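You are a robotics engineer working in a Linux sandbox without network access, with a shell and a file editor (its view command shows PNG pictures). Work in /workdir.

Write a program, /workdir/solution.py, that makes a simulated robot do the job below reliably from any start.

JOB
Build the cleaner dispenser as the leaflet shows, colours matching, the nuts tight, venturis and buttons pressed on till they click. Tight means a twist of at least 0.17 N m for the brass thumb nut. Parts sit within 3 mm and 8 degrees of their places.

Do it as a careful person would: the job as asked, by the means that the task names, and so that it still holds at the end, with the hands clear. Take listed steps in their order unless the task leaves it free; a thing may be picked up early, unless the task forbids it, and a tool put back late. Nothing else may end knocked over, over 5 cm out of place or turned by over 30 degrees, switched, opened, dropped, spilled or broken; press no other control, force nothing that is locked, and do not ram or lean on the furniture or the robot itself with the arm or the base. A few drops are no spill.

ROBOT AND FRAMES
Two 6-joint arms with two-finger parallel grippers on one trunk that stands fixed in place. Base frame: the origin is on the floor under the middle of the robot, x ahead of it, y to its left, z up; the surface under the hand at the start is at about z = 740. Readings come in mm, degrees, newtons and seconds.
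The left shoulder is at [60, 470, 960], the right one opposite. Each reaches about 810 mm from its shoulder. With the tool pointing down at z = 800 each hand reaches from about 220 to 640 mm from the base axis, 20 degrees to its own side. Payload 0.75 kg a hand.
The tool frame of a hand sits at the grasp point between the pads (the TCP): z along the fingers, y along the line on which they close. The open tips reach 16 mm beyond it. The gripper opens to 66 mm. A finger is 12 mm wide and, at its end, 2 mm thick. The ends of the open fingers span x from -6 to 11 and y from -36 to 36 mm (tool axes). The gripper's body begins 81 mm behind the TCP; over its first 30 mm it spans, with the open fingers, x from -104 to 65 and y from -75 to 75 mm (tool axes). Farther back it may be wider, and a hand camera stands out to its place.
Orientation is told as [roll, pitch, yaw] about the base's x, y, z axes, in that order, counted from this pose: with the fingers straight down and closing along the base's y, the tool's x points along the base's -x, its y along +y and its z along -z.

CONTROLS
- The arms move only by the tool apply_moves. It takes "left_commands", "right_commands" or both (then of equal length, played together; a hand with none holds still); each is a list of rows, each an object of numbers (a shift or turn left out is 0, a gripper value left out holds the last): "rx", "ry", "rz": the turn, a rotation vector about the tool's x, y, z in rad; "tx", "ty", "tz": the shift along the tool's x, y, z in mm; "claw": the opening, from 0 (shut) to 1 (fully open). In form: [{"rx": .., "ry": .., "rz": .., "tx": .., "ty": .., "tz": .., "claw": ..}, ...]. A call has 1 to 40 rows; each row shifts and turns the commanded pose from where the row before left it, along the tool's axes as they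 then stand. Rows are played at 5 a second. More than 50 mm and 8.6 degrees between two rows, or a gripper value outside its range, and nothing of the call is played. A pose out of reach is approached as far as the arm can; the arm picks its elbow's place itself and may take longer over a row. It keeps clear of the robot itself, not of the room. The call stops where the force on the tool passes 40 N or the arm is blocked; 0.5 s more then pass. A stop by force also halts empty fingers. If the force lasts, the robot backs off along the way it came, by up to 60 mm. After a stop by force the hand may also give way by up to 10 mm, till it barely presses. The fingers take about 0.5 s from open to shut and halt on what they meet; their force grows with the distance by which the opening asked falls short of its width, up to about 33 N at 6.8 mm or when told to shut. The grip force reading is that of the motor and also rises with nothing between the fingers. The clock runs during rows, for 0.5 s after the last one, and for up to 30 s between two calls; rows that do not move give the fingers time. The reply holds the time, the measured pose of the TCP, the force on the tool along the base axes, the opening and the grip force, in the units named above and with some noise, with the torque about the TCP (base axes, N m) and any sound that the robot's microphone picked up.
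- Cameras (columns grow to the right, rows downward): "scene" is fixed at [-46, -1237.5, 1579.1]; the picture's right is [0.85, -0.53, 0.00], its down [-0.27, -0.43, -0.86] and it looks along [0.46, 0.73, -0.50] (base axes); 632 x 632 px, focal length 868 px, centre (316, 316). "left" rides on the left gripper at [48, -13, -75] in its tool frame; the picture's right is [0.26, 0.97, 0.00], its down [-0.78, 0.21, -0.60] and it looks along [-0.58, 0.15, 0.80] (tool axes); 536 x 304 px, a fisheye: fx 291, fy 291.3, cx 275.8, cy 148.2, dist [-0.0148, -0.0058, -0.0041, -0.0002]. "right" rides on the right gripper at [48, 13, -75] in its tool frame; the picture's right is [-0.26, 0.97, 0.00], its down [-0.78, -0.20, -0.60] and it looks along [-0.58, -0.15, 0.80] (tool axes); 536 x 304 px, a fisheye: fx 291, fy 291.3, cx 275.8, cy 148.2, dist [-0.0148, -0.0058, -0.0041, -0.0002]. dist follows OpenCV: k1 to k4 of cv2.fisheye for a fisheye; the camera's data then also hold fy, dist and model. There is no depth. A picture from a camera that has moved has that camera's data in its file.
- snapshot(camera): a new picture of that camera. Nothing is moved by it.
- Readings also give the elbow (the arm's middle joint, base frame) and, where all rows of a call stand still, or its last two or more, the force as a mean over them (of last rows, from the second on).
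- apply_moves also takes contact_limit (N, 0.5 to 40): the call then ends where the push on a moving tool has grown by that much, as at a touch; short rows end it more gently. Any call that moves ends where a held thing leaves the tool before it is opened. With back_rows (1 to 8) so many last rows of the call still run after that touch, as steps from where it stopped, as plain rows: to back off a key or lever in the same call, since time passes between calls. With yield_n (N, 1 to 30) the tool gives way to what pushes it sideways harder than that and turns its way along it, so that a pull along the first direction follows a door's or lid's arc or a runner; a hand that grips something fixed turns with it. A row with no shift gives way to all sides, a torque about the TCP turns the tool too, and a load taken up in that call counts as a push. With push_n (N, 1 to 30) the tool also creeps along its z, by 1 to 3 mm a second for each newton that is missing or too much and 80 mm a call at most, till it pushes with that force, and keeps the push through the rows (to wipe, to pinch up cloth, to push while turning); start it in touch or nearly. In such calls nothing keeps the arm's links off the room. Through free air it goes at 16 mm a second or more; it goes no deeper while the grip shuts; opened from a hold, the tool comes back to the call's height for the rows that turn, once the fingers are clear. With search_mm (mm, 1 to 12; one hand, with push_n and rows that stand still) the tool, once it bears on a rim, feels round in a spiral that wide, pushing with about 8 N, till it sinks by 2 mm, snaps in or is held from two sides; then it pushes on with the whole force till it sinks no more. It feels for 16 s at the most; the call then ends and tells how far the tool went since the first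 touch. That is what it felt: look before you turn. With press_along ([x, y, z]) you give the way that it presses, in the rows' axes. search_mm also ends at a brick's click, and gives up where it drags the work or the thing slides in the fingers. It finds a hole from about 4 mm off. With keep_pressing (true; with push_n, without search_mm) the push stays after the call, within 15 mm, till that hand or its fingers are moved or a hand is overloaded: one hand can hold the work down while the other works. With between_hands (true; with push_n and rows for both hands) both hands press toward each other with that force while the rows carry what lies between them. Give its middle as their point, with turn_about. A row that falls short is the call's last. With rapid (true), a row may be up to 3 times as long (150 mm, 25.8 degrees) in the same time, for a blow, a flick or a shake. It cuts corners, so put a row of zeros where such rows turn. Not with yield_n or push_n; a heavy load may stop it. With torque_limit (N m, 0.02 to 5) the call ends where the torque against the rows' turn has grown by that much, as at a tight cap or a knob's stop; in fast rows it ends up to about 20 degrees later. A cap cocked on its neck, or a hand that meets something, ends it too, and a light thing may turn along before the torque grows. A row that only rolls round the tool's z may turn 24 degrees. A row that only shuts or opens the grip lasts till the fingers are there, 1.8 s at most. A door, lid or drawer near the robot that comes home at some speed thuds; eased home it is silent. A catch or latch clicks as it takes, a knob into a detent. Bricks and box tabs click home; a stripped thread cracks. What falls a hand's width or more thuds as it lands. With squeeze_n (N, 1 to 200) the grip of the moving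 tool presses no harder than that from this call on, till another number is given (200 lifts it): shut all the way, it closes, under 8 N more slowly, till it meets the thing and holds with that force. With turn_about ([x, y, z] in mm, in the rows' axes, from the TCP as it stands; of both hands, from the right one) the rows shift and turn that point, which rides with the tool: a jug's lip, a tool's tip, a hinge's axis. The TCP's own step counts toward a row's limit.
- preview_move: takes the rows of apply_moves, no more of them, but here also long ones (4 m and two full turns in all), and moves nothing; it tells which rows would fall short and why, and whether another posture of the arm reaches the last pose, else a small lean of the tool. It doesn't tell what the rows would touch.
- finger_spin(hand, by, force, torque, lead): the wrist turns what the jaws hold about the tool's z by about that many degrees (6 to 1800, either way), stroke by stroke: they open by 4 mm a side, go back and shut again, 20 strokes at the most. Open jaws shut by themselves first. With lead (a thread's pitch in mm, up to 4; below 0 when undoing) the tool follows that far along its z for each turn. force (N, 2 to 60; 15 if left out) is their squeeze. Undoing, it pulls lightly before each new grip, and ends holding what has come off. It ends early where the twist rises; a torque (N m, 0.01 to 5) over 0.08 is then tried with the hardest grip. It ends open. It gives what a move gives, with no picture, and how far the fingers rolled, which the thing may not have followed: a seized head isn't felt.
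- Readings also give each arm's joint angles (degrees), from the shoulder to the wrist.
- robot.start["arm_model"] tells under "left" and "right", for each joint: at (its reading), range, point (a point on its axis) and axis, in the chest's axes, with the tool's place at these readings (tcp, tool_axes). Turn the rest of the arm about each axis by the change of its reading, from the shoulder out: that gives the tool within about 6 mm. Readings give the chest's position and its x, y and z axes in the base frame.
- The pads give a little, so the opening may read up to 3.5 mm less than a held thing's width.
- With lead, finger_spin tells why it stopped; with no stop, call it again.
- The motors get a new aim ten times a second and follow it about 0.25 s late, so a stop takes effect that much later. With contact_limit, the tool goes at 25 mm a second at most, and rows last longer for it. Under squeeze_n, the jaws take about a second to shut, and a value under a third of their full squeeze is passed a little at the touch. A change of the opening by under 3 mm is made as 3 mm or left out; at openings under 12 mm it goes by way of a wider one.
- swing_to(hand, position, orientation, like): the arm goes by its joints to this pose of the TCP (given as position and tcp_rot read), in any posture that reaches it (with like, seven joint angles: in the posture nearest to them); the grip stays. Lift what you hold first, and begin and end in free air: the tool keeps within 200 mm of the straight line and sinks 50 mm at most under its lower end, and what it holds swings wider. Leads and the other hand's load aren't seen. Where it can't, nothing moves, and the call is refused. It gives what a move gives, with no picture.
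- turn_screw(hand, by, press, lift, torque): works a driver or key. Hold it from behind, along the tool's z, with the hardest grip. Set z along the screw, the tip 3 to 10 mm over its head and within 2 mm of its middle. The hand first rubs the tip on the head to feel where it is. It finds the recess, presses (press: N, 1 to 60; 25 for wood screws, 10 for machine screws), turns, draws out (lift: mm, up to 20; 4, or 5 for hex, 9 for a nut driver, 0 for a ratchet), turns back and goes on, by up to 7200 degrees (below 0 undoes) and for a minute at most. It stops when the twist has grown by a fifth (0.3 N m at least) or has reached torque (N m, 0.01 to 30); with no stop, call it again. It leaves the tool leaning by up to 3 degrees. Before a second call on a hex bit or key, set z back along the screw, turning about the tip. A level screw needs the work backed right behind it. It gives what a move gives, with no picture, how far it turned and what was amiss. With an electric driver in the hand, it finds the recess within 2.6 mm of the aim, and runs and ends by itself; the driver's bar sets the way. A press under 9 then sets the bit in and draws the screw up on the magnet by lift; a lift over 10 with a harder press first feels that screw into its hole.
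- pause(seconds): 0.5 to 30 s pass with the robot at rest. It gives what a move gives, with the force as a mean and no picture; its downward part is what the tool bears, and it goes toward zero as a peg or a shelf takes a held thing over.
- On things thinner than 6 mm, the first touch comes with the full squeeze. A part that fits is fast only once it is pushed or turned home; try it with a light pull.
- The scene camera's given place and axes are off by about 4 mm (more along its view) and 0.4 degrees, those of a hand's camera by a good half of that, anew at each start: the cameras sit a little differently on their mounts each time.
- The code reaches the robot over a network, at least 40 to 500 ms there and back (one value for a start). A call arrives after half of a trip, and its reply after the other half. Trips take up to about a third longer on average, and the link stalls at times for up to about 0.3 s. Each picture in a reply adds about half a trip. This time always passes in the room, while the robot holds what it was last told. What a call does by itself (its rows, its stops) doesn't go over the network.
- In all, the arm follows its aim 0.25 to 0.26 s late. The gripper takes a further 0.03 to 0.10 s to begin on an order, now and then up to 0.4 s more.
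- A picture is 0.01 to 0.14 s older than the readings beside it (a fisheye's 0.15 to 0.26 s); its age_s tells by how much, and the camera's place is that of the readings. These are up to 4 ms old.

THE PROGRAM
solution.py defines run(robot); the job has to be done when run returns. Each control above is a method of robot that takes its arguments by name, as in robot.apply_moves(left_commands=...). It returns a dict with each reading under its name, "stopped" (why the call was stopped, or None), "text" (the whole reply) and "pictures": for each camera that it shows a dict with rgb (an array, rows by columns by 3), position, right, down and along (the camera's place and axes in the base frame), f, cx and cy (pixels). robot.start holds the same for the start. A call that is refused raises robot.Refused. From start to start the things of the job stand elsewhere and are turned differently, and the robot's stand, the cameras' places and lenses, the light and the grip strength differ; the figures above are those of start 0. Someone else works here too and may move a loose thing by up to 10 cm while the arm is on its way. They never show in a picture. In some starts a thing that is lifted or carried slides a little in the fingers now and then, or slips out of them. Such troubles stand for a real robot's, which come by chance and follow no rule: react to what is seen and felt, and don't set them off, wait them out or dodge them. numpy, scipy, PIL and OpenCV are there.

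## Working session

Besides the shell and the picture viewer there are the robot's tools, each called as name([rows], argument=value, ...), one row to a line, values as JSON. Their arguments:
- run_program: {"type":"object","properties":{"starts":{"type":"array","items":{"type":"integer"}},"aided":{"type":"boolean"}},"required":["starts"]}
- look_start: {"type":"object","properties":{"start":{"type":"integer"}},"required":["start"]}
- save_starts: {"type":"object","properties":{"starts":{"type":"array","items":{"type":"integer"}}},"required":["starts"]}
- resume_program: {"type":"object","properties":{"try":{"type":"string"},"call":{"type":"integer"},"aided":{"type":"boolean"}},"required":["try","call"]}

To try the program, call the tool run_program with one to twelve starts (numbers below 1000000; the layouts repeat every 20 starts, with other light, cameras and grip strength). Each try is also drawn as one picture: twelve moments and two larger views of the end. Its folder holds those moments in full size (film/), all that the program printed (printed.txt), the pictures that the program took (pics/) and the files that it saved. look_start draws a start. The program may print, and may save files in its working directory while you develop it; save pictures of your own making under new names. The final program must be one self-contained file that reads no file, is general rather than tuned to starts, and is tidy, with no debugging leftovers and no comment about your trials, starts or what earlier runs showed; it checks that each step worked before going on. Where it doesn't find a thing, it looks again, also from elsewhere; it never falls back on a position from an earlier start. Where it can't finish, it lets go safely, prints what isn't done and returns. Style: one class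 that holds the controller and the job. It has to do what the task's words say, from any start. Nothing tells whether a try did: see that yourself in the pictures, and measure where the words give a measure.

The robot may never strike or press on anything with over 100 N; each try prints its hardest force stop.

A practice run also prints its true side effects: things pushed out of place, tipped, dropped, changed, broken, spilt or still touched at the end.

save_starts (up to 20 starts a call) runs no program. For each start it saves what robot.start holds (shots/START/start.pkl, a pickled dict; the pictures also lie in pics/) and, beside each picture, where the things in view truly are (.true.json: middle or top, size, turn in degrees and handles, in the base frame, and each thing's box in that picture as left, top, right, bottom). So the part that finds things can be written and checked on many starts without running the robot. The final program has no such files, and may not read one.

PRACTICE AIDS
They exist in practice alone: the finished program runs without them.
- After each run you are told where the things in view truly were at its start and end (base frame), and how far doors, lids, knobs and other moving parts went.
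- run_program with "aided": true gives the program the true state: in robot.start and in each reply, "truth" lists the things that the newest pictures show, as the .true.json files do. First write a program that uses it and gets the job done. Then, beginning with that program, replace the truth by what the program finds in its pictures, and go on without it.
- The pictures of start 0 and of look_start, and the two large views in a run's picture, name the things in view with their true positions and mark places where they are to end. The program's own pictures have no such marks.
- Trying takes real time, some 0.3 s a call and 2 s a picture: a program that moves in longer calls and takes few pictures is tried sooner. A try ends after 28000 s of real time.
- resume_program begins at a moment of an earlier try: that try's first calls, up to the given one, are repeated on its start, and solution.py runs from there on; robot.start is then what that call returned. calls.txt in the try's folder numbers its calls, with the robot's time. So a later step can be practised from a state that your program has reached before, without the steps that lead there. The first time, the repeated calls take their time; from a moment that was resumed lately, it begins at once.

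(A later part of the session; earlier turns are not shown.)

```bash
cd /workdir; cat src/d_arm.py src/d_grasp.py src/e_core.py
```

```text
# ---------------------------------------------------------------- arms

JOINTS = [0, 1, 3, 4, 5, 6]
STIFFNESS = np.array([43.0, 265.0, 227.0, 10.0, 37.0, 10.4])
FRICTION = np.radians([0.24, 0.8, 0.5, 0.12, 0.15, 0.38])
LEAST_STEP = np.radians([0.04, 0.05, 0.08, 0.1, 0.1, 0.15])
WRIST = 200.0
REACH = 597.0
FULL_OPENING = 66.0
CALIBRATION_VIEWS = [(300, 5, 0, 0), (240, 10, 35, 0), (220, 25, -15, 35), (200, 15, 25, -45), (190, 30, 40, 0)]
OFFSETS, STAND, MOUNT, PLAY = (slice(k, k + 6) for k in (0, 6, 12, 18))
ARM_DOUBT = np.r_[np.radians([1.5, 1.5, 2, 2.5, 2.5, 2.5]), [1.0] * 3, [0.002] * 3,
                  [1.5, 1.5, 2.5], [0.005] * 3, [0.5] * 3, [0.002] * 3]


def read_pose(reply, hand):
    return pose(tool_axes(reply[hand + "_tcp_rot"]), reply[hand + "_position"])


def make_arm(start, hand, slot):
    model = start["arm_model"][hand]
    chest = np.array([0.0, 0.0, round(start["chest position"][2])])
    points = np.array(model["point"])[JOINTS] + chest
    tool = pose(Rotation.from_matrix(np.transpose(model["tool_axes"])).as_matrix(), model["tcp"] + chest)
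    mount = inverse(read_pose(start, hand)) @ make_view(start["pictures"][hand]).read
    home = np.radians(model["at"])[JOINTS]
    return SimpleNamespace(
        hand=hand, side=1 if hand == "left" else -1, slot=slot, home=home, limits=np.radians(model["range"])[JOINTS],
        points=points, axes=unit(np.array(model["axis"])[JOINTS]), home_tool=tool, shoulder=points[1],
        mount=mount, offsets=np.zeros(6), stand=np.eye(4), play=np.eye(4),
        angles=home, aim=home, opening=FULL_OPENING, held=None, grasp=None, balance=np.zeros(3),
        lag=np.radians([0, 0.5, 0.1, 0, 0, 0]), friction=FRICTION.copy())


def links(arm, angles):
    """The tool's pose, and each joint's axis and a point on it."""
    frame, axes, points = np.eye(4), np.empty((6, 3)), np.empty((6, 3))
    for k in range(6):
        axes[k], points[k] = frame[:3, :3] @ arm.axes[k], carry(frame, arm.points[k])
        rotation = turn(arm.axes[k] * (angles[k] - arm.home[k]))
        frame = frame @ pose(rotation, arm.points[k] - rotation @ arm.points[k])
    return frame @ arm.home_tool, axes, points


def solve_angles(arm, tool, angles):
    for _ in range(40):
        frame, axes, points = links(arm, angles)
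        miss = np.r_[tool[:3, 3] - frame[:3, 3], 300 * turn_vector(tool[:3, :3] @ frame[:3, :3].T)]
        if np.linalg.norm(miss) < 0.003:
            break
        slopes = np.vstack([np.cross(axes, frame[:3, 3] - points).T, 300 * axes.T])
        step = np.linalg.solve(slopes.T @ slopes + 4 * np.eye(6), slopes.T @ miss)
        angles = angles + step * min(1, 0.3 / np.abs(step).max())
    return angles


def joint_sag(arm, angles, force=(0, 0, 0)):
    """How far each joint's aim must lead it to bear the arm and to exert a force at the fingers."""
    tool, axes, points = links(arm, angles)
    loads = [(2, 7.85 * UP, (points[1] + 2 * points[2]) / 3), (3, 7.26 * UP, (points[2] + points[4]) / 2),
             (6, 9.32 * UP, points[5] + tool[:3, :3] @ [-8, 0, -25]), (6, force, carry(tool, [3, 0, 12]))]
    torque = sum((np.arange(6) < count) * (axes * np.cross(place - points, load)).sum(1) for count, load, place in loads)
    return torque / 1000 / STIFFNESS


def wrist_of(tool):
    return tool[:3, 3] - WRIST * tool[:3, 2]


def stretch(arm, tool):
    return float(np.linalg.norm(wrist_of(tool) - arm.shoulder))


def bearing(arm, point):
    return heading(np.asarray(point)[:2] - arm.shoulder[:2])


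def leaning(azimuth, tilt):
    """The tool's axes with the fingers down, leaning by tilt toward azimuth and closing across it."""
    return about_z(azimuth) @ turn([0, -np.radians(tilt), 0]) @ FINGERS_DOWN


def drawn_in(arm, tool):
    """The pose shifted toward the shoulder, if it is out of reach."""
    outward = wrist_of(tool) - arm.shoulder
    return shift(*-unit(outward) * max(0.0, np.linalg.norm(outward) - REACH - 3)) @ tool


def between(start, end, step, degrees):
    """Poses from start to end, the wrist going straight."""
    rotation = turn_vector(end[:3, :3] @ start[:3, :3].T)
    length = max(np.linalg.norm(end[:3, 3] - start[:3, 3]) / step, np.degrees(np.linalg.norm(rotation)) / degrees)
    path = []
    for share in np.linspace(0, 1, int(length) + 2)[1:]:
        axes = turn(rotation * share) @ start[:3, :3]
        path.append(pose(axes, (1 - share) * wrist_of(start) + share * wrist_of(end) + WRIST * axes[:, 2]))
    return path


def rows_between(start, end):
    step = pose_twist(inverse(start) @ end)
    count = int(max(np.linalg.norm(step[:3]) / 49, np.degrees(np.linalg.norm(step[3:])) / 8.4)) + 1
    return [dict(zip(("tx", "ty", "tz", "rx", "ry", "rz"),
                     map(float, np.r_[turn(-step[3:] * k / count) @ step[:3], step[3:]] / count))) for k in range(count)]


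def sense_of(travel):
    """Which way each joint slides; 0 where it should stay."""
    return np.sign(travel) * np.clip(np.abs(travel) / LEAST_STEP - 1, 0, 1)


def aim_for(arm, angles, sense, force=(0, 0, 0)):
    return angles + joint_sag(arm, angles, force) + arm.lag + arm.friction * sense


def raised(arm, tool, height, at):
    """A pose higher up, leaning out about a point of the tool, so that no joint sticks on the way down."""
    point = carry(tool, at)
    lean = turn(about_z(bearing(arm, point)) @ [0, -np.radians(0.13 * height), 0])
    return pose(lean, point + height * UP - lean @ point) @ tool


def viewpoint(arm, point, distance, tilt=0.0, swerve=0.0, spin=0.0, sight=26.0):
    """A tool pose within reach from which the camera sees a point between the open fingers."""
    line = np.array([-np.sin(np.radians(sight)), 0, np.cos(np.radians(sight))])
    for lean in np.arange(tilt, 50, 2.5):
        axes = leaning(bearing(arm, point) + swerve, lean) @ about_z(spin)
        tool = pose(axes, point - axes @ (distance * line + arm.mount[:3, 3] * [1, 0, 1]))
        if stretch(arm, tool) <= REACH - 5:
            break
    return drawn_in(arm, tool)


def upright_angles(arm, tool):
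    """A first guess of the joints for a pose, elbow up and wrist unwound."""
    azimuth = bearing(arm, wrist_of(tool))
    return np.radians([-arm.side * azimuth, 20, 65, 0, 80, arm.side * wrap(heading(tool[:3, 1]) - 90 - azimuth)])


# ---------------------------------------------------------------- grasps

PAD = np.array([3.6, 0.0, 12.0])
ANY_WAY = range(0, 360, 15)
ENDWAYS = [*range(-40, 41, 10), *range(140, 221, 10)]
# Where the fingers close on a part: axis, lowest height of the tips, width, azimuths, whether the faces are flat, and a cost.
GRIPS = {
    "chassis": [((x, VALVE_ROW), 20, 38, ENDWAYS, False, abs(x) / 2) for x, _, _ in CHANNELS],
    "venturi": [((0, 0), 6, 20, (90, 270), True, 0), ((0, 0), 21.5, 17, ANY_WAY, False, 3)],
    "tip": [((0, 0), 13.3, 15, ANY_WAY, False, 0)], "piston": [((0, 0), 36, 9.6, ANY_WAY, False, 0)],
    "cover": [((0, 0), 2.5, 52, (0, 180), True, 0)], "nut": [((0, 0), 4, 24, ANY_WAY, False, 0)],
    "spring": [((0, 0), 8, 16.4, ANY_WAY, False, 0)], "button": [((0, 0), 6, 30.7, ANY_WAY, False, 0)]}
HAND_BOXES = np.array([[(-35, -75, -220), (35, 75, -81)], [(-104, -28, -130), (0, 28, -81)], [(33, -30, -100), (66, 30, -67)]], float)
HAND_CORNERS = np.array([corner for box in HAND_BOXES for corner in product(*box.T)])


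def grasps_of(kind):
    """Every pose of the tool on a part that is worth trying."""
    pad = PAD * [kind != "nut", 1, 1]
    for (at, low, width, azimuths, flat, cost), tilt in product(GRIPS[kind], range(0, 61, 4)):
        for azimuth in azimuths:
            axes = leaning(azimuth, tilt)
            point = np.r_[at, low - ((FINGER_CONTOUR[1:3] - pad) @ axes[2]).min()]
            yield SimpleNamespace(frame=pose(axes, point - axes @ pad), point=point, width=width, flat=flat, tilt=tilt, cost=cost)


def room_for(width):
    return min(width + 13, FULL_OPENING)


def hand_gap(points, opening):
    """How near points in the tool's frame come to the hand."""
    x, y, depth = points[:, 0], np.abs(points[:, 1]) - opening / 2, 17.3 - points[:, 2]
    finger = np.max([-depth, -y, 0.92 * (y - 2.5 - 0.43 * depth), y - 27, 0.94 * (-x - 1.5 - 0.357 * depth),
                     x - 8.8 - 0.2 * depth - 8 * (depth > 55), np.abs(x) - 30], 0)
    boxes = np.maximum(HAND_BOXES[:, :1] - points, points - HAND_BOXES[:, 1:]).max(2)
    return min(finger.min(), boxes.min())


def box_gap(points, solid):
    """How far points in a solid's frame lie outside the box around it."""
    return np.linalg.norm(np.maximum(np.maximum(solid.low - points, points - solid.high), 0), axis=-1).min()


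def lowest_point(tool, opening):
    tips = [finger_points(FINGER_CONTOUR, side, opening) for side in (-1, 1)]
    return carry(tool, np.vstack(tips + [HAND_CORNERS]))[:, 2].min()


def strain(arm, tool):
    """How awkward a pose is for an arm; infinite if it is out of reach."""
    twisted = abs(wrap(heading(tool[:3, 1]) - 90 - bearing(arm, wrist_of(tool))))
    tilt = angle_between(tool[:3, 2], -UP)
    if stretch(arm, tool) > REACH - 4 or twisted > 130 or tilt > 62:
        return np.inf
    return (tilt / 15) ** 2 + (twisted / 50) ** 2 + max(0.0, stretch(arm, tool) - REACH + 14) / 10


def hover_over(tool):
    return shift(0, 0, 16) @ tool @ shift(0, 0, -26)


def alike(thing, frame):
    """The poses in which a thing looks as it does in this one."""
    turns = ANY_WAY if thing.kind in ROUND_KINDS else (0, 180) if thing.kind == "cover" else (0,)
    return [frame @ pose(about_z(degrees), [0, 0, 0]) for degrees in turns]


def levelled(frame, height=TABLE):
    return standing(*frame[:2, 3], heading(frame[:3, 0]), height)


class Assembler:
    """Drives both arms, keeps track of the parts and builds the dispenser."""

    def __init__(self, robot):
        self.robot = robot
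        self.arms = [make_arm(robot.start, hand, 24 * k) for k, hand in enumerate(("left", "right"))]
        self.left, self.right = self.arms
        self.things = make_things(2 * len(ARM_DOUBT))
        self.chassis, self.rack, self.cover = self.things[:3]
        self.doubt = np.diag(np.r_[ARM_DOUBT, ARM_DOUBT, np.zeros(6 * len(self.things))] ** 2)
        self.heard = ""
        self.upset = False
        self.take_readings(robot.start)

    # ------------------------------------------------------------ moving

    def call(self, control, **arguments):
        try:
            reply = getattr(self.robot, control)(**arguments)
        except self.robot.Refused as refusal:
            raise RuntimeError(f"{control} was refused: {refusal}") from refusal
        self.heard += reply["text"]
        self.take_readings(reply)
        return reply

    def take_readings(self, reply):
        for arm in self.arms:
            if arm.hand + "_position" in reply:
                near = np.radians(reply[arm.hand + "_joint angles"])[JOINTS]
                self.note_angles(arm, solve_angles(arm, read_pose(reply, arm.hand), near))
                arm.opening = reply[arm.hand + "_gripper_width"]

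    def note_angles(self, arm, angles):
        """What was learnt about the arm's play holds less, the farther the arm has gone since."""
        kept = np.exp(-max(0.0, np.linalg.norm((angles - arm.angles) * [1, 0.6, 0.4, 0.5, 0.5, 0.4]) - 0.002) / 0.5)
        play = np.arange(len(self.doubt))[arm.slot:][PLAY]
        self.doubt[play] *= kept
        self.doubt[:, play] *= kept
        self.doubt[play, play] += (1 - kept ** 2) * ARM_DOUBT[PLAY] ** 2
        arm.play, arm.angles = twist_pose(kept * pose_twist(arm.play)), angles

    def tool(self, arm):
        """Where the tool truly is."""
        return arm.stand @ links(arm, arm.angles + arm.offsets)[0] @ arm.play

    def angles_for(self, arm, tool, near):
        goal = drawn_in(arm, inverse(arm.stand) @ tool @ inverse(arm.play))
        return solve_angles(arm, goal, near + arm.offsets) - arm.offsets

    def swing(self, arm, aim):
        """Gives the joints an aim outright, which is more exact than rows are."""
        frame = links(arm, aim)[0]
        angles = Rotation.from_matrix(frame[:3, :3] @ FINGERS_DOWN).as_euler("xyz", degrees=True)
        stopped = self.call("swing_to", hand=arm.hand, position=frame[:3, 3].tolist(), orientation=angles.tolist(),
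                            like=np.insert(np.degrees(aim), 2, 0).tolist())["stopped"]
        self.call("pause", seconds=0.5)
        arm.aim = arm.angles if stopped else aim
        return stopped

    def play_aims(self, arm, aims, rest=1, opening=None, **options):
        """Plays joint aims as rows. Tells why the call stopped, or None."""
        frames = [links(arm, aim)[0] for aim in [arm.aim] + aims]
        rows = [row for start, end in zip(frames, frames[1:]) for row in rows_between(start, end)]
        rows += [{"tx": 0.0} for _ in range(rest)]
        if opening is not None:
            rows[0]["claw"] = float(np.clip(opening / FULL_OPENING, 0, 1))
        for first in range(0, len(rows), 40):
            reply = self.call("apply_moves", **{arm.hand + "_commands": rows[first:first + 40]}, **options)
            if reply["stopped"] or "out of reach" in reply["text"]:
                arm.aim = arm.angles
                return reply["stopped"] or "out of reach"
        arm.aim = aims[-1] if aims else arm.aim
        return None

    def glide(self, arm, *waypoints, step=30.0, force=(0, 0, 0), **options):
        """Takes the tool through true poses, leading each joint by its sag, its friction and the force to exert."""
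        corners, angles, aims = (self.tool(arm),) + waypoints, arm.angles, []
        paths = [between(start, end, step, 7.0) for start, end in zip(corners, corners[1:])]
        paths[-1][-1:] = between(([corners[-2]] + paths[-1])[-2], corners[-1], step / 3, 2.5)
        for path in paths:
            steps = [angles]
            for tool in path:
                steps.append(self.angles_for(arm, tool, steps[-1]))
            for k, angles in enumerate(steps):
                sense = sense_of(steps[min(k + 2, len(path))] - steps[max(0, min(k - 1, len(path) - 3))])
                aims.append(aim_for(arm, angles, sense, force) if k else aim_for(arm, angles, 0.7 * sense))
        return self.play_aims(arm, aims, **options)

    def settle(self, arm, goal, learning=0.0, force=(0, 0, 0)):
        """Goes a short way to a true pose; in free air, the lag of the joints is learnt from what is missed."""
        angles = self.angles_for(arm, goal, arm.angles)
        sense = sense_of(angles - arm.angles)
        stopped = self.swing(arm, aim_for(arm, angles, sense, force))
        missed = angles - arm.angles
        if not stopped and np.abs(missed).max() < np.radians(3):
            missed = learning * missed * (np.abs(sense) == 1)
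            arm.lag = arm.lag + 0.88 * missed
            arm.friction = np.clip(arm.friction + 0.12 * missed * sense, 0.6 * FRICTION, 1.6 * FRICTION)
        return stopped

    def miss(self, arm, goal, at):
        return carry(goal, at) - carry(self.tool(arm), at)

    def lead_in(self, arm, goal, at):
        """The pose from which every joint slides to the goal."""
        angles = self.angles_for(arm, raised(arm, goal, 10, at), arm.angles) - np.radians([0.4, 0, 0, 0.45, 0, 0.6])
        return arm.stand @ links(arm, angles + arm.offsets)[0] @ arm.play

    def align(self, arm, goal, at, within=0.45, attempts=6):
        """Comes down to a pose again and again, till a point of the tool is where it should be."""
        for attempt in range(attempts):
            self.glide(arm, self.lead_in(arm, goal, at))
            self.settle(arm, goal, learning=0.55 if attempt else 0.9)
            if np.linalg.norm(self.miss(arm, goal, at) * [1, 1, 0.3]) <= within * (1 + 0.15 * attempt):
                break

    def set_fingers(self, arm, opening, **options):
        return self.play_aims(arm, [], rest=4, opening=opening, **options)
```

```bash
cd /workdir; cat src/f_sense.py src/g_plan.py
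```

```text
    # ------------------------------------------------------------ keeping track

    def known(self):
        return [thing for thing in self.things if thing.frame is not None]

    def place_of(self, thing):
        """The pose of a thing, or of the tool of an arm, in the base frame."""
        if thing is None:
            return np.eye(4)
        return self.tool(thing) if hasattr(thing, "hand") else self.place_of(thing.holder) @ thing.frame

    def slopes_of(self, thing):
        """How a thing or a tool moves in the base frame with each of the unknowns."""
        slopes = np.zeros((6, len(self.doubt)))
        if thing is None:
            return slopes
        own = slopes[:, thing.slot:]
        if hasattr(thing, "hand"):
            _, axes, points = links(thing, thing.angles + thing.offsets)
            own[:, OFFSETS] = np.vstack([np.cross(points, axes).T, axes.T])
            own[:, STAND], own[:, PLAY] = adjoint(shift(*thing.shoulder)), adjoint(self.tool(thing))
            return slopes
        own[:, :6] = adjoint(self.place_of(thing.holder) @ shift(*thing.frame[:3, 3]))
        return slopes + self.slopes_of(thing.holder)

    def camera(self, arm):
        return self.tool(arm) @ arm.mount

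    def put_down(self, thing, holder, frame, spread, about=None):
        """Notes where a thing is on its holder, and how unsure that is (mm and degrees, about a point)."""
        thing.holder, thing.frame = holder, frame
        own = slice(thing.slot, thing.slot + 6)
        lever = adjoint(shift(*(np.zeros(3) if about is None else about - frame[:3, 3])))
        self.doubt[own] = self.doubt[:, own] = 0
        self.doubt[own, own] = lever @ variances(spread) @ lever.T

    def lose(self, thing):
        thing.last, thing.holder, thing.frame = self.place_of(thing)[:3, 3], None, None

    def loosen(self, thing, spread):
        own = slice(thing.slot, thing.slot + 6)
        self.doubt[own, own] += variances(spread)

    def correct(self, change):
        for arm in self.arms:
            own = change[arm.slot:]
            arm.offsets = arm.offsets + own[OFFSETS]
            arm.stand = shift(*arm.shoulder) @ twist_pose(own[STAND]) @ shift(*-arm.shoulder) @ arm.stand
            arm.mount, arm.play = arm.mount @ twist_pose(own[MOUNT]), arm.play @ twist_pose(own[PLAY])
        for thing in self.known():
            own = change[thing.slot:]
            thing.frame = pose(turn(own[3:6]) @ thing.frame[:3, :3], thing.frame[:3, 3] + own[:3])

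    def absorb(self, slopes, prior, result, keep_doubt=False):
        """Takes a fitted outline into the estimate of the arms and the things."""
        shared = self.doubt @ slopes.T
        self.correct(shared @ np.linalg.solve(prior, result.twist))
        if not keep_doubt:
            self.doubt -= shared @ np.linalg.solve(np.eye(6) + result.information @ prior, result.information) @ shared.T
            self.doubt = (self.doubt + self.doubt.T) / 2

    # ------------------------------------------------------------ looking

    def look(self, arm):
        """A picture of the hand's camera, its fingers masked and its colours balanced on the table's."""
        view = make_view(self.call("snapshot", camera=arm.hand)["pictures"][arm.hand])
        view.arm, view.hidden = arm, finger_mask(view, inverse(arm.mount), arm.opening)
        pixels = np.mgrid[8:view.size[0] - 8:12, 8:view.size[1] - 8:12].reshape(2, -1).T.astype(float)
        ground = self.on_level(view, pixels, TABLE)
        bare = is_shown(view, pixels) & (render(view, self.bodies(view), pixels, UP)[1] < 0) & on_table(ground)
        if bare.sum() > 40:
            arm.balance = np.median(tone(colours_at(view.rgb, pixels[bare])), 0) - tone(np.array(COLOURS["table"]))
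        view.balance = arm.balance
        view.paints = paints_in(view)
        return view

    def on_level(self, view, pixels, height):
        """Where the sight lines of pixels meet a level plane."""
        camera = self.camera(view.arm)
        lines = sight_lines(view, pixels) @ camera[:3, :3].T
        return camera[:3, 3] + lines * (camera[2, 3] - height) / np.maximum(-lines[..., 2:], 1e-3)

    def bodies(self, view):
        from_base = inverse(self.camera(view.arm))
        return [(thing.solid, from_base @ self.place_of(thing)) for thing in self.known()]

    def sight_slopes(self, view, thing):
        """How a thing moves before the camera with each of the unknowns."""
        slopes = adjoint(inverse(self.camera(view.arm))) @ (self.slopes_of(thing) - self.slopes_of(view.arm))
        slopes[:, view.arm.slot:][:, MOUNT] -= np.eye(6)
        return slopes

    def measure(self, view, thing, least=0.4, support=9):
        """Fits a thing's outline in a picture and learns from it. Gives the fit, or None if it was not seen."""
        number = [other is thing for other in self.known()].index(True)
        for first in (True, False):
            bodies, slopes = self.bodies(view), self.sight_slopes(view, thing)
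            lever = adjoint(bodies[number][1] @ shift(*thing.solid.middle))
            prior = slopes @ self.doubt @ slopes.T + lever @ variances(PICTURE_NOISE) @ lever.T
            result = fit(view, bodies, [number], self.camera(view.arm)[2, :3], prior)
            if result is None or result.quality < least or result.support < support or result.surprise > 40:
                return None
            again = first and np.linalg.norm(np.linalg.solve(lever, result.twist) * [1, 1, 1, 200, 200, 200]) > 6
            self.absorb(slopes, prior, result, keep_doubt=again)
            if not again:
                return result

    def measure_fingers(self, view):
        """Learns from the fingers' outline how the camera sits on the hand."""
        arm, hidden = view.arm, view.hidden
        slopes = np.zeros((6, len(self.doubt)))
        slopes[:, arm.slot:][:, MOUNT] = -np.eye(6)
        prior = slopes @ self.doubt @ slopes.T + variances([0.1] * 3 + [0.03] * 3)
        view.hidden = np.zeros_like(hidden)
        result = fit_outline(view, lambda move: finger_edges(view, move @ inverse(arm.mount), arm.opening), prior)
        if result is not None and result.quality > 0.4:
            self.absorb(slopes, prior, result)
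        view.hidden = finger_mask(view, inverse(arm.mount), arm.opening)
        return result

    # ------------------------------------------------------------ finding

    def spot_chassis(self, view):
        """Tries the chassis on each pair of its coloured labels or rings."""
        marks = {colour: [middle for _, middle in blobs_in(view.paints[colour] & ~view.hidden, 15)] for _, colour, _ in CHANNELS}
        from_base, guesses = inverse(self.camera(view.arm)), []
        for (start, first, _), (end, second, _) in combinations(CHANNELS, 2):
            for ends, (row, height) in product(product(marks[first], marks[second]), ((LABEL_ROW, PLATE_TOP), (VALVE_ROW, VALVE_TOP))):
                a, b = self.on_level(view, np.array(ends), TABLE + height)
                if abs(np.linalg.norm(b - a) / (end - start) - 1) < 0.2 and on_table(a):
                    frame = standing(*(a + b)[:2] / 2, heading(b - a)) @ shift(-(start + end) / 2, -row, 0)
                    mask = (silhouette(view, self.chassis.solid, from_base @ frame) > 0) & ~view.hidden
                    guesses.append(((mask & view.paints["steel"]).sum() / (mask.sum() + 1000), frame))
        before = self.chassis.frame, self.doubt.copy()
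        for _, frame in sorted(guesses, key=lambda guess: -guess[0])[:3]:
            self.put_down(self.chassis, None, frame, [15, 15, 0.1, 0.05, 0.05, 5])
            if self.measure(view, self.chassis, 0.55, 80):
                return True
        self.chassis.frame, self.doubt = before
        return False

    def find_chassis(self, arm):
        """Finds the chassis afresh, looking first where it last was."""
        near = (530, 0, TABLE) if self.chassis.frame is None else carry(self.chassis.frame, [0, -20, 0])
        for point, angles in [(near, (0, 0, 0)), (near, (10, 30, 0)), (near, (10, -30, 0))] + list(self.survey_spots(arm)):
            view = self.look_at(arm, point, 320, *angles)
            self.measure_fingers(view)
            if self.spot_chassis(view):
                return
        raise RuntimeError("the chassis is not to be seen")

    def covered(self, view, things, paint=None):
        from_base = inverse(self.camera(view.arm))
        return sum((silhouette(view, thing.solid, from_base @ self.place_of(thing), paint) for thing in things),
                   np.zeros(view.hidden.shape)) > 0

    def lay_on_blob(self, view, thing, rest, blob, middle, unsure):
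        """The pose in which a resting thing's silhouette best fills a patch of its colour, and how well (0 to 1)."""
        from_base = inverse(self.camera(view.arm))
        centre = carry(rest, thing.solid.middle)

        def lay(pixel, yaw):
            frame = standing(*self.on_level(view, pixel, TABLE + centre[2])[:2], yaw) @ shift(-centre[0], -centre[1], 0) @ rest
            return frame, silhouette(view, thing.solid, from_base @ frame)

        if not 0.3 < blob.sum() / (lay(middle, 45)[1].sum() + 1) < 3 or not on_table(lay(middle, 0)[0][:3, 3]):
            return None, 0.0
        evidence = np.where(blob, 1, np.where(unsure, 0, -1)).astype(np.float32)
        period = 180 if thing.kind in ("cover", "rack") else 360
        yaws = [0] if thing.kind in ROUND_KINDS and abs(rest[2, 2]) > 0.5 else np.arange(0, period, period / 24)
        for step in (period / 72, period / 216, 0):
            tries = [best_overlap(evidence, lay(middle, yaw)[1]) + (yaw,) for yaw in yaws]
            move, _, yaw = max(tries, key=lambda one: one[1])
            middle, yaws = middle + move, [yaw] if len(yaws) == 1 else yaw + step * np.arange(-1, 2)
        frame, mask = lay(middle, yaw)
        shown = (mask > 0) & (blob | ~unsure)
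        whole = is_shown(view, project(view, carry(from_base @ frame, thing.solid.skin)), 0).mean()
        return frame, (shown & blob).sum() / (shown | blob).sum() * min(1.0, whole / 0.8, shown.sum() / (0.6 * mask.sum() + 1))

    def spot_parts(self, view, tumbled):
        """Looks for the missing things in the patches of their colours that nothing known accounts for."""
        for colour in dict.fromkeys(thing.colour for thing in self.things[1:] if thing.frame is None):
            paint, known = paint_of(colour), self.known()
            taken = view.hidden | grown(self.covered(view, known, paint), 3)
            unsure = taken | self.covered(view, known) | sum(view.paints[name] for name in HUES if name != paint).astype(bool)
            rivals = {thing.kind: thing for thing in self.things[1:] if paint_of(thing.colour) == paint}.values()
            for blob, middle in blobs_in(view.paints[colour] & ~taken, 40):
                guesses = [self.lay_on_blob(view, thing, shift(0, 0, 3 * (thing.kind == "tip")), blob, middle, unsure) + (thing,)
                           for thing in rivals if paint != "plain" or thing.colour == colour]
                if tumbled and max(guess[1] for guess in guesses) < 0.8:
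                    guesses += [self.lay_on_blob(view, thing, rest, blob, middle, unsure) + (thing,)
                                for _, _, thing in guesses for rest in TUMBLED.get(thing.kind, [])]
                guesses = [(self.outline_quality(view, thing, frame) * overlap * (1.15 if frame[2, 2] > 0.5 else 1), frame, thing)
                           for frame, overlap, thing in guesses if overlap > 0.55]
                if guesses:
                    _, frame, like = max(guesses, key=lambda guess: guess[0])
                    self.adopt(view, like.kind, paint, frame)

    def outline_quality(self, view, thing, frame):
        seen = inverse(self.camera(view.arm)) @ frame
        lever = adjoint(inverse(self.camera(view.arm)) @ shift(*carry(frame, thing.solid.middle)))
        prior = lever @ variances(table_spread(thing, frame)) @ lever.T
        result = fit(view, [(thing.solid, seen)] + self.bodies(view), [0], self.camera(view.arm)[2, :3], prior)
        return result.quality if result else 0.0

    def adopt(self, view, kind, paint, frame):
        for thing in self.things:
            if thing.frame is None and thing.kind == kind and paint_of(thing.colour) == paint:
                self.put_down(thing, None, frame, table_spread(thing, frame), carry(frame, thing.solid.middle))
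                if not self.measure(view, thing, 0.5):
                    thing.frame = None
                return

    def is_gone(self, view, thing):
        """Whether a picture plainly shows that a thing is not where it was."""
        others = self.covered(view, [other for other in self.known() if other is not thing and other.kind != "rack"])
        due = self.covered(view, [thing])
        free = due & ~view.hidden & ~others
        return free.sum() > max(50, 0.4 * due.sum()) and view.paints[thing.colour][free].mean() < 0.2

    def review(self, view, *measured, needed=False):
        """Forgets the loose things that are gone, measures the given ones and looks for those that are missing."""
        for thing in self.known():
            if thing.holder is None and thing is not self.chassis and self.is_gone(view, thing):
                self.lose(thing)
        for thing in measured:
            if thing.frame is not None and not self.measure(view, thing) and needed:
                self.lose(thing)
        self.spot_parts(view, self.upset)

    def look_at(self, arm, point, distance, *angles):
        self.travel(arm, viewpoint(arm, np.asarray(point, float), distance, *angles), FULL_OPENING)
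        return self.look(arm)

    def survey_spots(self, arm):
        """Points of an arm's side of the table to look at, and how to turn the hand; later rounds look from elsewhere."""
        spots = [(420, 170), (580, 200), (640, 330), (470, 330)] if arm.side > 0 else [(400, -270), (560, -270), (640, -420), (480, -440)]
        for angles in ((0, 0, 0), (15, 35, 0), (15, -35, 0)):
            for x, y in spots + [(330, 0), (520, 0), (280, 250 * arm.side)] * any(angles):
                yield (x, y, TABLE), angles

    def calibrate(self, arm, views):
        """Learns from the chassis and the fingers how an arm and its camera truly stand."""
        self.take_turn(arm)
        for distance, tilt, swerve, spin in views:
            view = self.look_at(arm, carry(self.chassis.frame, 20 * UP), distance, tilt, swerve * arm.side, spin)
            self.measure_fingers(view)
            if not self.measure(view, self.chassis, 0.5, 60) and not self.spot_chassis(view):
                self.find_chassis(arm)

    def survey(self, arm, wanted, at_least=0):
        """Looks over an arm's side of the table till the wanted things are found."""
        for number, (point, angles) in enumerate(self.survey_spots(arm)):
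            if number >= at_least and all(thing.frame is not None for thing in wanted):
                return
            self.upset |= number > 10
            self.review(self.look_at(arm, point, 280, *angles), *[thing for thing in self.known() if thing.holder is None])
    # ------------------------------------------------------------ planning

    def obstacles(self, without=()):
        """The surface points of what lies about, and the middle and size of each thing."""
        things = [thing for thing in self.known() if not hasattr(thing.holder, "hand") and not any(thing is other for other in without)]
        return [(carry(self.place_of(thing), thing.solid.skin), carry(self.place_of(thing), thing.solid.middle), thing.solid.extent)
                for thing in things]

    def gaps(self, tool, opening, obstacles, load=None):
        """How near the hand, with its load, comes to the table and to each obstacle."""
        gaps, from_base = [lowest_point(tool, opening) - TABLE], inverse(tool)
        for points, middle, extent in obstacles:
            if np.linalg.norm(middle - tool[:3, 3]) < extent + 170:
                points = carry(from_base, points)
                gaps.append(hand_gap(points, opening))
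                if load is not None:
                    gaps.append(box_gap(carry(inverse(load.frame), points), load.solid))
        return np.array(gaps)

    def pose_cost(self, arm, tool, width, obstacles):
        """How awkward and how tight a pose is for gripping or letting go."""
        cost = strain(arm, tool)
        if cost < np.inf:
            gaps = self.gaps(tool, room_for(width), obstacles)
            cost += np.inf if gaps.min() < 0.4 else (np.maximum(6 - gaps, 0) ** 2).sum() / 5
        return cost

    def best_release(self, arm, thing, frame, goal, width, obstacles):
        """The cost and the turn with which a thing, held like this, is best put in a place."""
        return min(((self.pose_cost(arm, place @ inverse(frame), width, obstacles), place) for place in alike(thing, goal)),
                   key=lambda option: option[0])

    def choose_grasp(self, arm, thing, goal, most_tilt=60, without=()):
        """The best grasp for taking a thing to a goal, or None."""
        here, now, later = self.place_of(thing), self.obstacles(without), self.obstacles((thing, *without))
        releases, best = {}, None
        for number, grasp in enumerate(grasps_of(thing.kind)):
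            if grasp.tilt > most_tilt or strain(arm, here @ grasp.frame) + grasp.cost >= (best.cost if best else np.inf):
                continue
            key = grasp.tilt if thing.kind in ROUND_KINDS else number
            if key not in releases:
                releases[key] = self.best_release(arm, thing, inverse(grasp.frame), goal, grasp.width, later)[0]
            grasp.cost += releases[key] + self.pose_cost(arm, here @ grasp.frame, grasp.width, now)
            if grasp.cost < (best.cost if best else np.inf):
                best = grasp
        return best

    def choose_arm(self, thing, goal):
        """The arm with the best grasp, and that grasp."""
        options = [(arm, self.choose_grasp(arm, thing, goal)) for arm in self.arms]
        return min(options, key=lambda option: option[1].cost if option[1] else np.inf)

    def free_places(self, arm, thing, avoid, target=None):
        """Places on the table for a thing, clear of the others and of some points, the roomiest and nearest first."""
        here = self.place_of(thing)
        points = np.vstack([points for points, _, _ in self.obstacles([thing])] + [avoid])
        spots = np.mgrid[230:640:15, -600:420:15].reshape(2, -1).T
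        yaw = -90.0 if thing.kind in ("venturi", "cover") else 0.0
        outline = carry(standing(0, 0, yaw), thing.solid.skin)[::7, :2]
        room = cKDTree(points[:, :2]).query(spots[:, None] + outline, distance_upper_bound=60)[0].min(1)
        away = np.linalg.norm(spots - arm.shoulder[:2], axis=1)
        cost = np.linalg.norm(spots - (here[:2, 3] if target is None else target), axis=1) / 6 - np.minimum(room, 45)
        usable = np.flatnonzero((room > 18) & (away > 300) & (away < REACH - 20))
        return [standing(*spots[k], yaw) for k in usable[cost[usable].argsort()][:12]]
```

```bash
cd /workdir; cat src/h_handle.py src/i_job.py; cat my/dev.py; cat solution.py; cat my/v.py
```

```text
    # ------------------------------------------------------------ handling

    def insist(self, stopped):
        if stopped:
            raise RuntimeError(stopped)

    def persist(self, step, *arguments):
        """Does a step, taking it up again after each setback."""
        for tries_left in range(7, -1, -1):
            try:
                return step(*arguments)
            except RuntimeError as setback:
                print(f"setback: {setback}")
                self.recover()
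                if not tries_left:
                    raise

    def recover(self):
        """Notes what has slipped from the fingers and lifts the hands off the work."""
        for arm in self.arms:
            if arm.held and arm.opening < arm.grasp.width - 5:
                self.lose(arm.held)
                arm.held, self.upset = None, True
            tool = self.tool(arm)
            if tool[2, 3] < TABLE + 110:
                self.glide(arm, shift(0, 0, 25) @ tool, step=15)

    def travel(self, arm, goal, opening=None):
        """Goes up, across and down to a pose, only as high as the things on the way ask for."""
        start, obstacles, load = self.tool(arm), self.obstacles(), arm.held
        width = max(arm.opening, opening or 0)
        angles = self.angles_for(arm, goal, upright_angles(arm, goal))
        corners = [start, goal]
        if abs(angles[5] - arm.angles[5]) > np.radians(120):
            corners.insert(1, links(arm, (angles + arm.angles) / 2 + arm.offsets)[0])
        for level in range(25, 130, 20) if load else (115,):
            raised_corners = []
            for tool in corners:
                low = min(lowest_point(tool, width), carry(tool @ load.frame, load.solid.skin)[:, 2].min() if load else np.inf)
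                raised_corners.append(shift(0, 0, max(0.0, TABLE + level - low)) @ tool)
            path = [tool for ends in zip(raised_corners, raised_corners[1:]) for tool in between(*ends, 15, 6)]
            if all(self.gaps(tool, width, obstacles, load).min() > 14 for tool in path):
                break
        waypoints = [tool for tool in raised_corners if not any(np.allclose(tool, end) for end in (start, goal))]
        self.insist(self.glide(arm, *waypoints, goal, rest=2, opening=opening))

    def park(self, arm):
        self.travel(arm, pose(leaning(-20 * arm.side, 0), [320, 430 * arm.side, 950]), FULL_OPENING)

    def arm_for(self, thing):
        return self.left if thing.kind in LEFT_HAND_KINDS else self.right

    def take_turn(self, arm):
        """Sends the other arm out of the way."""
        other = self.arms[arm is self.left]
        if self.tool(other)[1, 3] * other.side < 400 or self.tool(other)[2, 3] < 900:
            self.park(other)

    def seek(self, thing):
        """Looks for a missing thing around where it last was, and then all over the table."""
        arm = self.arm_for(thing)
        for distance, angles in ((230, (0, 0, 0)), (320, (10, 30, 0)), (320, (10, -30, 0))):
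            if thing.frame is None and thing.last is not None:
                self.take_turn(arm)
                self.review(self.look_at(arm, np.r_[thing.last[:2], TABLE], distance, *angles))
        for looker in (arm, self.arms[arm is self.left]):
            if thing.frame is None:
                self.take_turn(looker)
                self.survey(looker, [thing])
        if thing.frame is None:
            raise RuntimeError(f"a {thing.kind} is not to be found")

    def pick(self, arm, thing, grasp):
        """Takes a thing after a last look at it."""
        expected = self.place_of(thing)
        self.travel(arm, hover_over(expected @ grasp.frame), room_for(grasp.width))
        self.loosen(thing, table_spread(thing, expected) * np.array([0.5, 0.5, 0, 0.5, 0.5, 0.4]))
        self.review(self.look(arm), thing, needed=True)
        if thing.frame is None or np.linalg.norm(pose_twist(inverse(expected) @ self.place_of(thing)) * [1, 1, 1, 50, 50, 50]) > 12:
            raise RuntimeError(f"the {thing.kind} is not where it was")
        self.insist(self.glide(arm, self.lead_in(arm, self.place_of(thing) @ grasp.frame, PAD)))
        self.insist(self.settle(arm, self.place_of(thing) @ grasp.frame, learning=0.6))
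        frame = inverse(self.tool(arm)) @ self.place_of(thing)
        self.set_fingers(arm, 0)
        if not -4.5 < arm.opening - grasp.width < 2:
            self.set_fingers(arm, room_for(grasp.width))
            self.lose(thing)
            raise RuntimeError(f"the fingers did not close on the {thing.kind}")
        point = carry(frame, grasp.point)
        across = frame[:3, :3] @ grasp.frame[:3, 1] if grasp.flat else unit([0, 1, 0] - frame[1, 2] * frame[:3, 2])
        axes = turn(np.cross(across, [0, 1, 0])) @ frame[:3, :3]
        arm.held, arm.grasp = thing, grasp
        spin = 2.5 if thing.kind not in ROUND_KINDS and not grasp.flat else 0.4
        self.put_down(thing, arm, pose(axes, point * [1, 0, 1] - axes @ grasp.point), [0.8, 0.25, 0.8, spin, 2, spin], point)

    def let_go(self, arm, holder, frame, spread):
        """Opens the fingers, notes where the thing should now be and lifts the hand off it."""
        thing, arm.held = arm.held, None
        self.put_down(thing, holder, frame, spread, carry(frame, thing.solid.middle))
        self.set_fingers(arm, room_for(arm.grasp.width))
        tool = self.tool(arm)
        self.glide(arm, shift(0, 0, 12) @ tool, hover_over(tool), step=15, rest=2)

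    def inspect(self, arm, *others):
        """Looks at how the held thing sits, which may have slid, and at what lies below."""
        view, thing = self.look(arm), arm.held
        for other in others:
            self.measure(view, other)
        saved = self.doubt.copy()
        if not self.measure(view, thing):
            self.loosen(thing, [3, 0.3, 3, 1, 8, 1])
            if not self.measure(view, thing):
                self.doubt = saved
        return view

    def set_down(self, arm, place):
        """Puts the held thing on the table."""
        thing = arm.held
        place = self.best_release(arm, thing, thing.frame, place, arm.grasp.width, self.obstacles())[1]
        self.travel(arm, shift(0, 0, 22) @ place @ inverse(thing.frame))
        self.inspect(arm)
        goal = shift(0, 0, -0.5) @ place @ inverse(thing.frame)
        self.insist(self.glide(arm, self.lead_in(arm, goal, PAD)))
        self.settle(arm, goal)
        frame = levelled(self.place_of(thing))
        self.let_go(arm, None, frame, table_spread(thing, frame))
        self.review(self.look(arm), thing)

    def move_aside(self, arm, thing, avoid, target=None):
        for place in self.free_places(arm, thing, avoid, target):
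            grasp = self.choose_grasp(arm, thing, place)
            if grasp:
                self.pick(arm, thing, grasp)
                return self.set_down(arm, place)
        raise RuntimeError(f"no way to move the {thing.kind}")

    # ------------------------------------------------------------ making room

    def swept(self, thing, goal):
        """The points that a thing passes over on its way to a goal."""
        start = self.place_of(thing)
        change = wrap(heading(goal[:3, 0]) - heading(start[:3, 0]))
        return np.vstack([carry(standing(*start[:2, 3] + share * (goal - start)[:2, 3], heading(start[:3, 0]) + share * change),
                                thing.solid.skin[::3]) for share in np.linspace(0, 1, 12)])

    def in_the_way(self, zone, margin, mover):
        tree = cKDTree(zone[:, :2])
        return [thing for thing in self.known() if thing.holder is None and thing.kind not in ("chassis", "rack") and thing is not mover
                and tree.query(carry(thing.frame, thing.solid.skin)[:, :2])[0].min() < margin]

    def clear_way(self, mover, goal, margin):
        """Puts aside whatever a thing would meet on its way to a goal."""
        zone = self.swept(mover, goal)
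        while True:
            for thing in self.things:
                self.seek(thing)
            blockers = self.in_the_way(zone, margin, mover)
            if not blockers:
                return
            thing = min(blockers, key=lambda blocker: blocker.frame[0, 3])
            self.take_turn(self.arm_for(thing))
            self.move_aside(self.arm_for(thing), thing, zone)

    def draw_chassis_near(self):
        """Drags the chassis by a valve to where both arms reach it from above."""
        chassis = self.chassis
        for _ in range(5):
            askew = wrap(heading(chassis.frame[:3, 0]) + 90)
            goal = standing(BUILD_PLACE[0] + min(abs(askew), 25) / 3, BUILD_PLACE[1], np.clip(askew, -10, 10) - 90)
            if np.linalg.norm((goal - chassis.frame)[:2, 3]) < 13 and abs(askew) < 25:
                return
            self.clear_way(chassis, goal, 16)
            arm, grasp = self.choose_arm(chassis, goal)
            self.take_turn(arm)
            self.travel(arm, shift(0, 0, 15) @ hover_over(chassis.frame @ grasp.frame), room_for(grasp.width))
            if self.measure(self.look(arm), chassis):
                self.drag_chassis(arm, grasp, goal)
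            self.find_chassis(arm)
        raise RuntimeError("the chassis does not come to its place")

    def drag_chassis(self, arm, grasp, goal):
        """Pulls the chassis to its place by the middle valve, or a short way toward it by another."""
        self.insist(self.glide(arm, self.lead_in(arm, self.chassis.frame @ grasp.frame, PAD)))
        self.settle(arm, self.chassis.frame @ grasp.frame)
        self.set_fingers(arm, 0)
        grip = inverse(self.chassis.frame) @ self.tool(arm)
        if grasp.point[0]:
            goal = shift(*60 * unit((goal - self.chassis.frame)[:3, 3])) @ self.chassis.frame
        for _ in range(3):
            way = (goal @ grip - self.tool(arm))[:3, 3] * [1, 1, 0]
            if np.linalg.norm(way) < 6 or self.glide(arm, goal @ grip, step=15, force=DRAG_FORCE * unit(way), rest=3):
                break
        self.chassis.frame = levelled(self.tool(arm) @ inverse(grip))
        self.swing(arm, aim_for(arm, arm.angles, 0))
        self.set_fingers(arm, room_for(grasp.width))

    def get_ready(self):
        for arm in self.arms:
            self.swing(arm, aim_for(arm, arm.angles, 0))
            self.park(arm)
        self.find_chassis(self.left)
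        for arm in self.arms:
            self.calibrate(arm, CALIBRATION_VIEWS)
            self.survey(arm, [thing for thing in self.things if self.arm_for(thing) is arm], 3)
"""dev harness: logging, checkpoints, truth comparison"""
from v import *
import traceback,copy
class Proxy:
    def __init__(s,robot,n=0): s._r=robot; s.n=n; s.start=robot.start; s.Refused=robot.Refused; s.truth={}; s.t=0
    def __getattr__(s,name):
        f=getattr(s._r,name)
        def g(**k):
            s.n+=1; r=f(**k); s.t=r.get('time',s.t); s.last=r
            if r.get('truth'): s.truth=r['truth']
            return r
        return g
def r1(x): return np.round(np.asarray(x,float),1).tolist()
def ps(F): return r1(np.r_[F[:3,3],heading(F[:3,0]),angle_between(F[:3,2],UP)])
class Dev(Assembler):
    pics=None; verbose=1
    def log(s,*a): print(f'[{s.robot.n} {s.robot.t:.0f}s]',*a,flush=True)
    def call(s,control,**k):
        r=super().call(control,**k)
        odd=[l for l in r['text'].split('\n') if any(w in l.lower() for w in('click','sound','thud','crack','stopped','left the','reach','heard','sank','roll','twist'))]
        if odd or r['stopped']: s.log(control,'|',r['stopped'],'|',' / '.join(odd)[:400])
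        if control=='snapshot': s._p=r['pictures'][k['camera']]
        return r
    def look(s,arm):
        v=super().look(arm); v.rec=dict(s._p,cam=arm.hand,tag=str(s.robot.n),C=s.camera(arm),mount=arm.mount,opening=arm.opening,balance=v.balance,angles=arm.angles,fits=[],things=[(t.kind,t.colour,s.place_of(t)) for t in s.known()]); s.pics.append(v.rec); return v
    def measure(s,view,thing,*a):
        b=s.place_of(thing); bt=s.tool(view.arm); r=super().measure(view,thing,*a)
        if r: view.rec['fits'].append((r.edges.pixel,r.trust)); view.rec['C']=s.camera(view.arm)
        if s.verbose>1: 
            c=lambda T,F:carry(inverse(T)@F,thing.solid.middle)
            s.log('  see',len(s.pics)-1,thing.kind,thing.colour,None if r is None else (round(r.quality,2),round(r.support),round(r.surprise,1)),'d(tool)',r1(c(s.tool(view.arm),s.place_of(thing))-c(bt,b)))
        return r
    def pick(s,arm,thing,grasp):
        s.log('pick',arm.hand,thing.kind,thing.colour,ps(s.place_of(thing)),'tilt',grasp.tilt,'w',grasp.width,'cost',round(grasp.cost,1)); super().pick(arm,thing,grasp); s.log('  held',arm.opening,'pt',r1(carry(thing.frame,grasp.point)))
    def drag_chassis(s,arm,g,goal):
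        s.log('drag',arm.hand,g.tilt,g.point[0],ps(s.chassis.frame)); super().drag_chassis(arm,g,goal); s.log('  dragged',ps(s.chassis.frame))
    def find_chassis(s,arm): super().find_chassis(arm); s.log('  found',ps(s.chassis.frame))
    def set_down(s,arm,place): s.log('set_down',ps(place)); t=arm.held; super().set_down(arm,place); s.log('  lies',t.frame is not None and ps(t.frame))
    def save(s,name):
        st={k:v for k,v in vars(s).items() if k not in('robot','pics','_p')}
        pickle.dump((s.robot.n,st),open(f'ck_{name}.pkl','wb')); s.log('CHECKPOINT',name)
    def truth(s,*kinds):
        for t in s.robot.truth if isinstance(s.robot.truth,list) else []:
            if any(k in t['name'] for k in kinds): print('     T',t['name'],t['centre'],t.get('foot_top_z'),t.get('yaw'),t.get('tilt'))
def begin(robot,ck=None,cls=Dev):
    if ck is None: J=cls(Proxy(robot))
    else:
        n,st=pickle.load(open(rundir(ck[0])+f'/ck_{ck[1]}.pkl','rb')); J=cls.__new__(cls); J.__dict__.update(st); J.robot=Proxy(robot,n)
        for t in J.things: t.solid=make_solid(pieces_of(t.kind,t.colour)); t.__dict__.setdefault('last',None)
    J.pics=[]; return J
def guarded(J,f):
    t0=time.time()
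    try: f()
    except Exception: traceback.print_exc(file=sys.stdout)
    J.log('real',round(time.time()-t0),'cpu',round(time.process_time()))
    pickle.dump(dict(pics=J.pics,start=J.robot.start),open('dev.pkl','wb'))
import sys; sys.path.insert(0,'/workdir/my')
from dev import *
class D2(Dev):
    def settle(s,arm,goal,learning=0.0,force=(0,0,0)):
        a0=arm.angles; want=s.angles_for(arm,goal,a0); lag=arm.lag.copy(); r=super().settle(arm,goal,learning,force)
        d=lambda x:np.degrees(x).round(2)
        print('trav',d(want-a0),'aim',d(arm.aim-want),'miss',d(arm.angles-want),'mm',r1(-s.miss(arm,goal,PAD)))
        return r
def run(robot):
    J=begin(robot,(22,'v-68'),D2)
    def f():
        arm=J.left; t=arm.held; holder=J.chassis; entry=15
        for x in (-68,0):
            seat=shift(x,VENTURI_ROW,PLATE_TOP)
            goal=lambda h:raised(arm,J.place_of(holder)@shift(0,0,entry)@seat@inverse(t.frame),h-entry,t.frame[:3,3])
            J.travel(arm,goal(entry+24)); print(np.degrees(arm.angles),np.degrees(arm.lag),np.degrees(arm.friction),np.degrees(joint_sag(arm,arm.angles)))
            J.align(arm,goal(entry+13),t.frame[:3,3],0.01,9)
    guarded(J,f)
import os; os.environ['OMP_NUM_THREADS']='1'; os.environ['OPENBLAS_NUM_THREADS']='1'
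import glob,pickle,sys,time,json
for _f in sorted(glob.glob('/workdir/src/[a-d]_*.py')): exec(compile(open(_f).read(),_f,'exec'))
_cls=''.join(open(_f).read() for _f in sorted(glob.glob('/workdir/src/[e-y]_*.py')))
open('/workdir/my/_cls.py','w').write(_cls) if not os.path.exists('/workdir/my/_cls.py') or open('/workdir/my/_cls.py').read()!=_cls else None
exec(compile(_cls,'/workdir/my/_cls.py','exec'))
from view import sheet
np.set_printoptions(precision=2,suppress=True,linewidth=200)
def rundir(run): return glob.glob(f'/workdir/runs/{int(run):03d}_*')[0]
def load(run): return pickle.load(open(rundir(run)+'/dev.pkl','rb'))
def draw(p,view,r,s=2,crop=None):
    im=cv2.resize(np.ascontiguousarray(p['rgb']),None,fx=s,fy=s,interpolation=cv2.INTER_CUBIC)
    for rr in (r if isinstance(r,list) else [r]):
        if rr is None: continue
        for u,t in zip(rr.edges.pixel,rr.trust):
            c=np.round((u+.5)*s-.5).astype(int); cv2.circle(im,tuple(map(int,c)),1,(0,255,0) if t>.5 else (255,0,255),-1)
    return im
```

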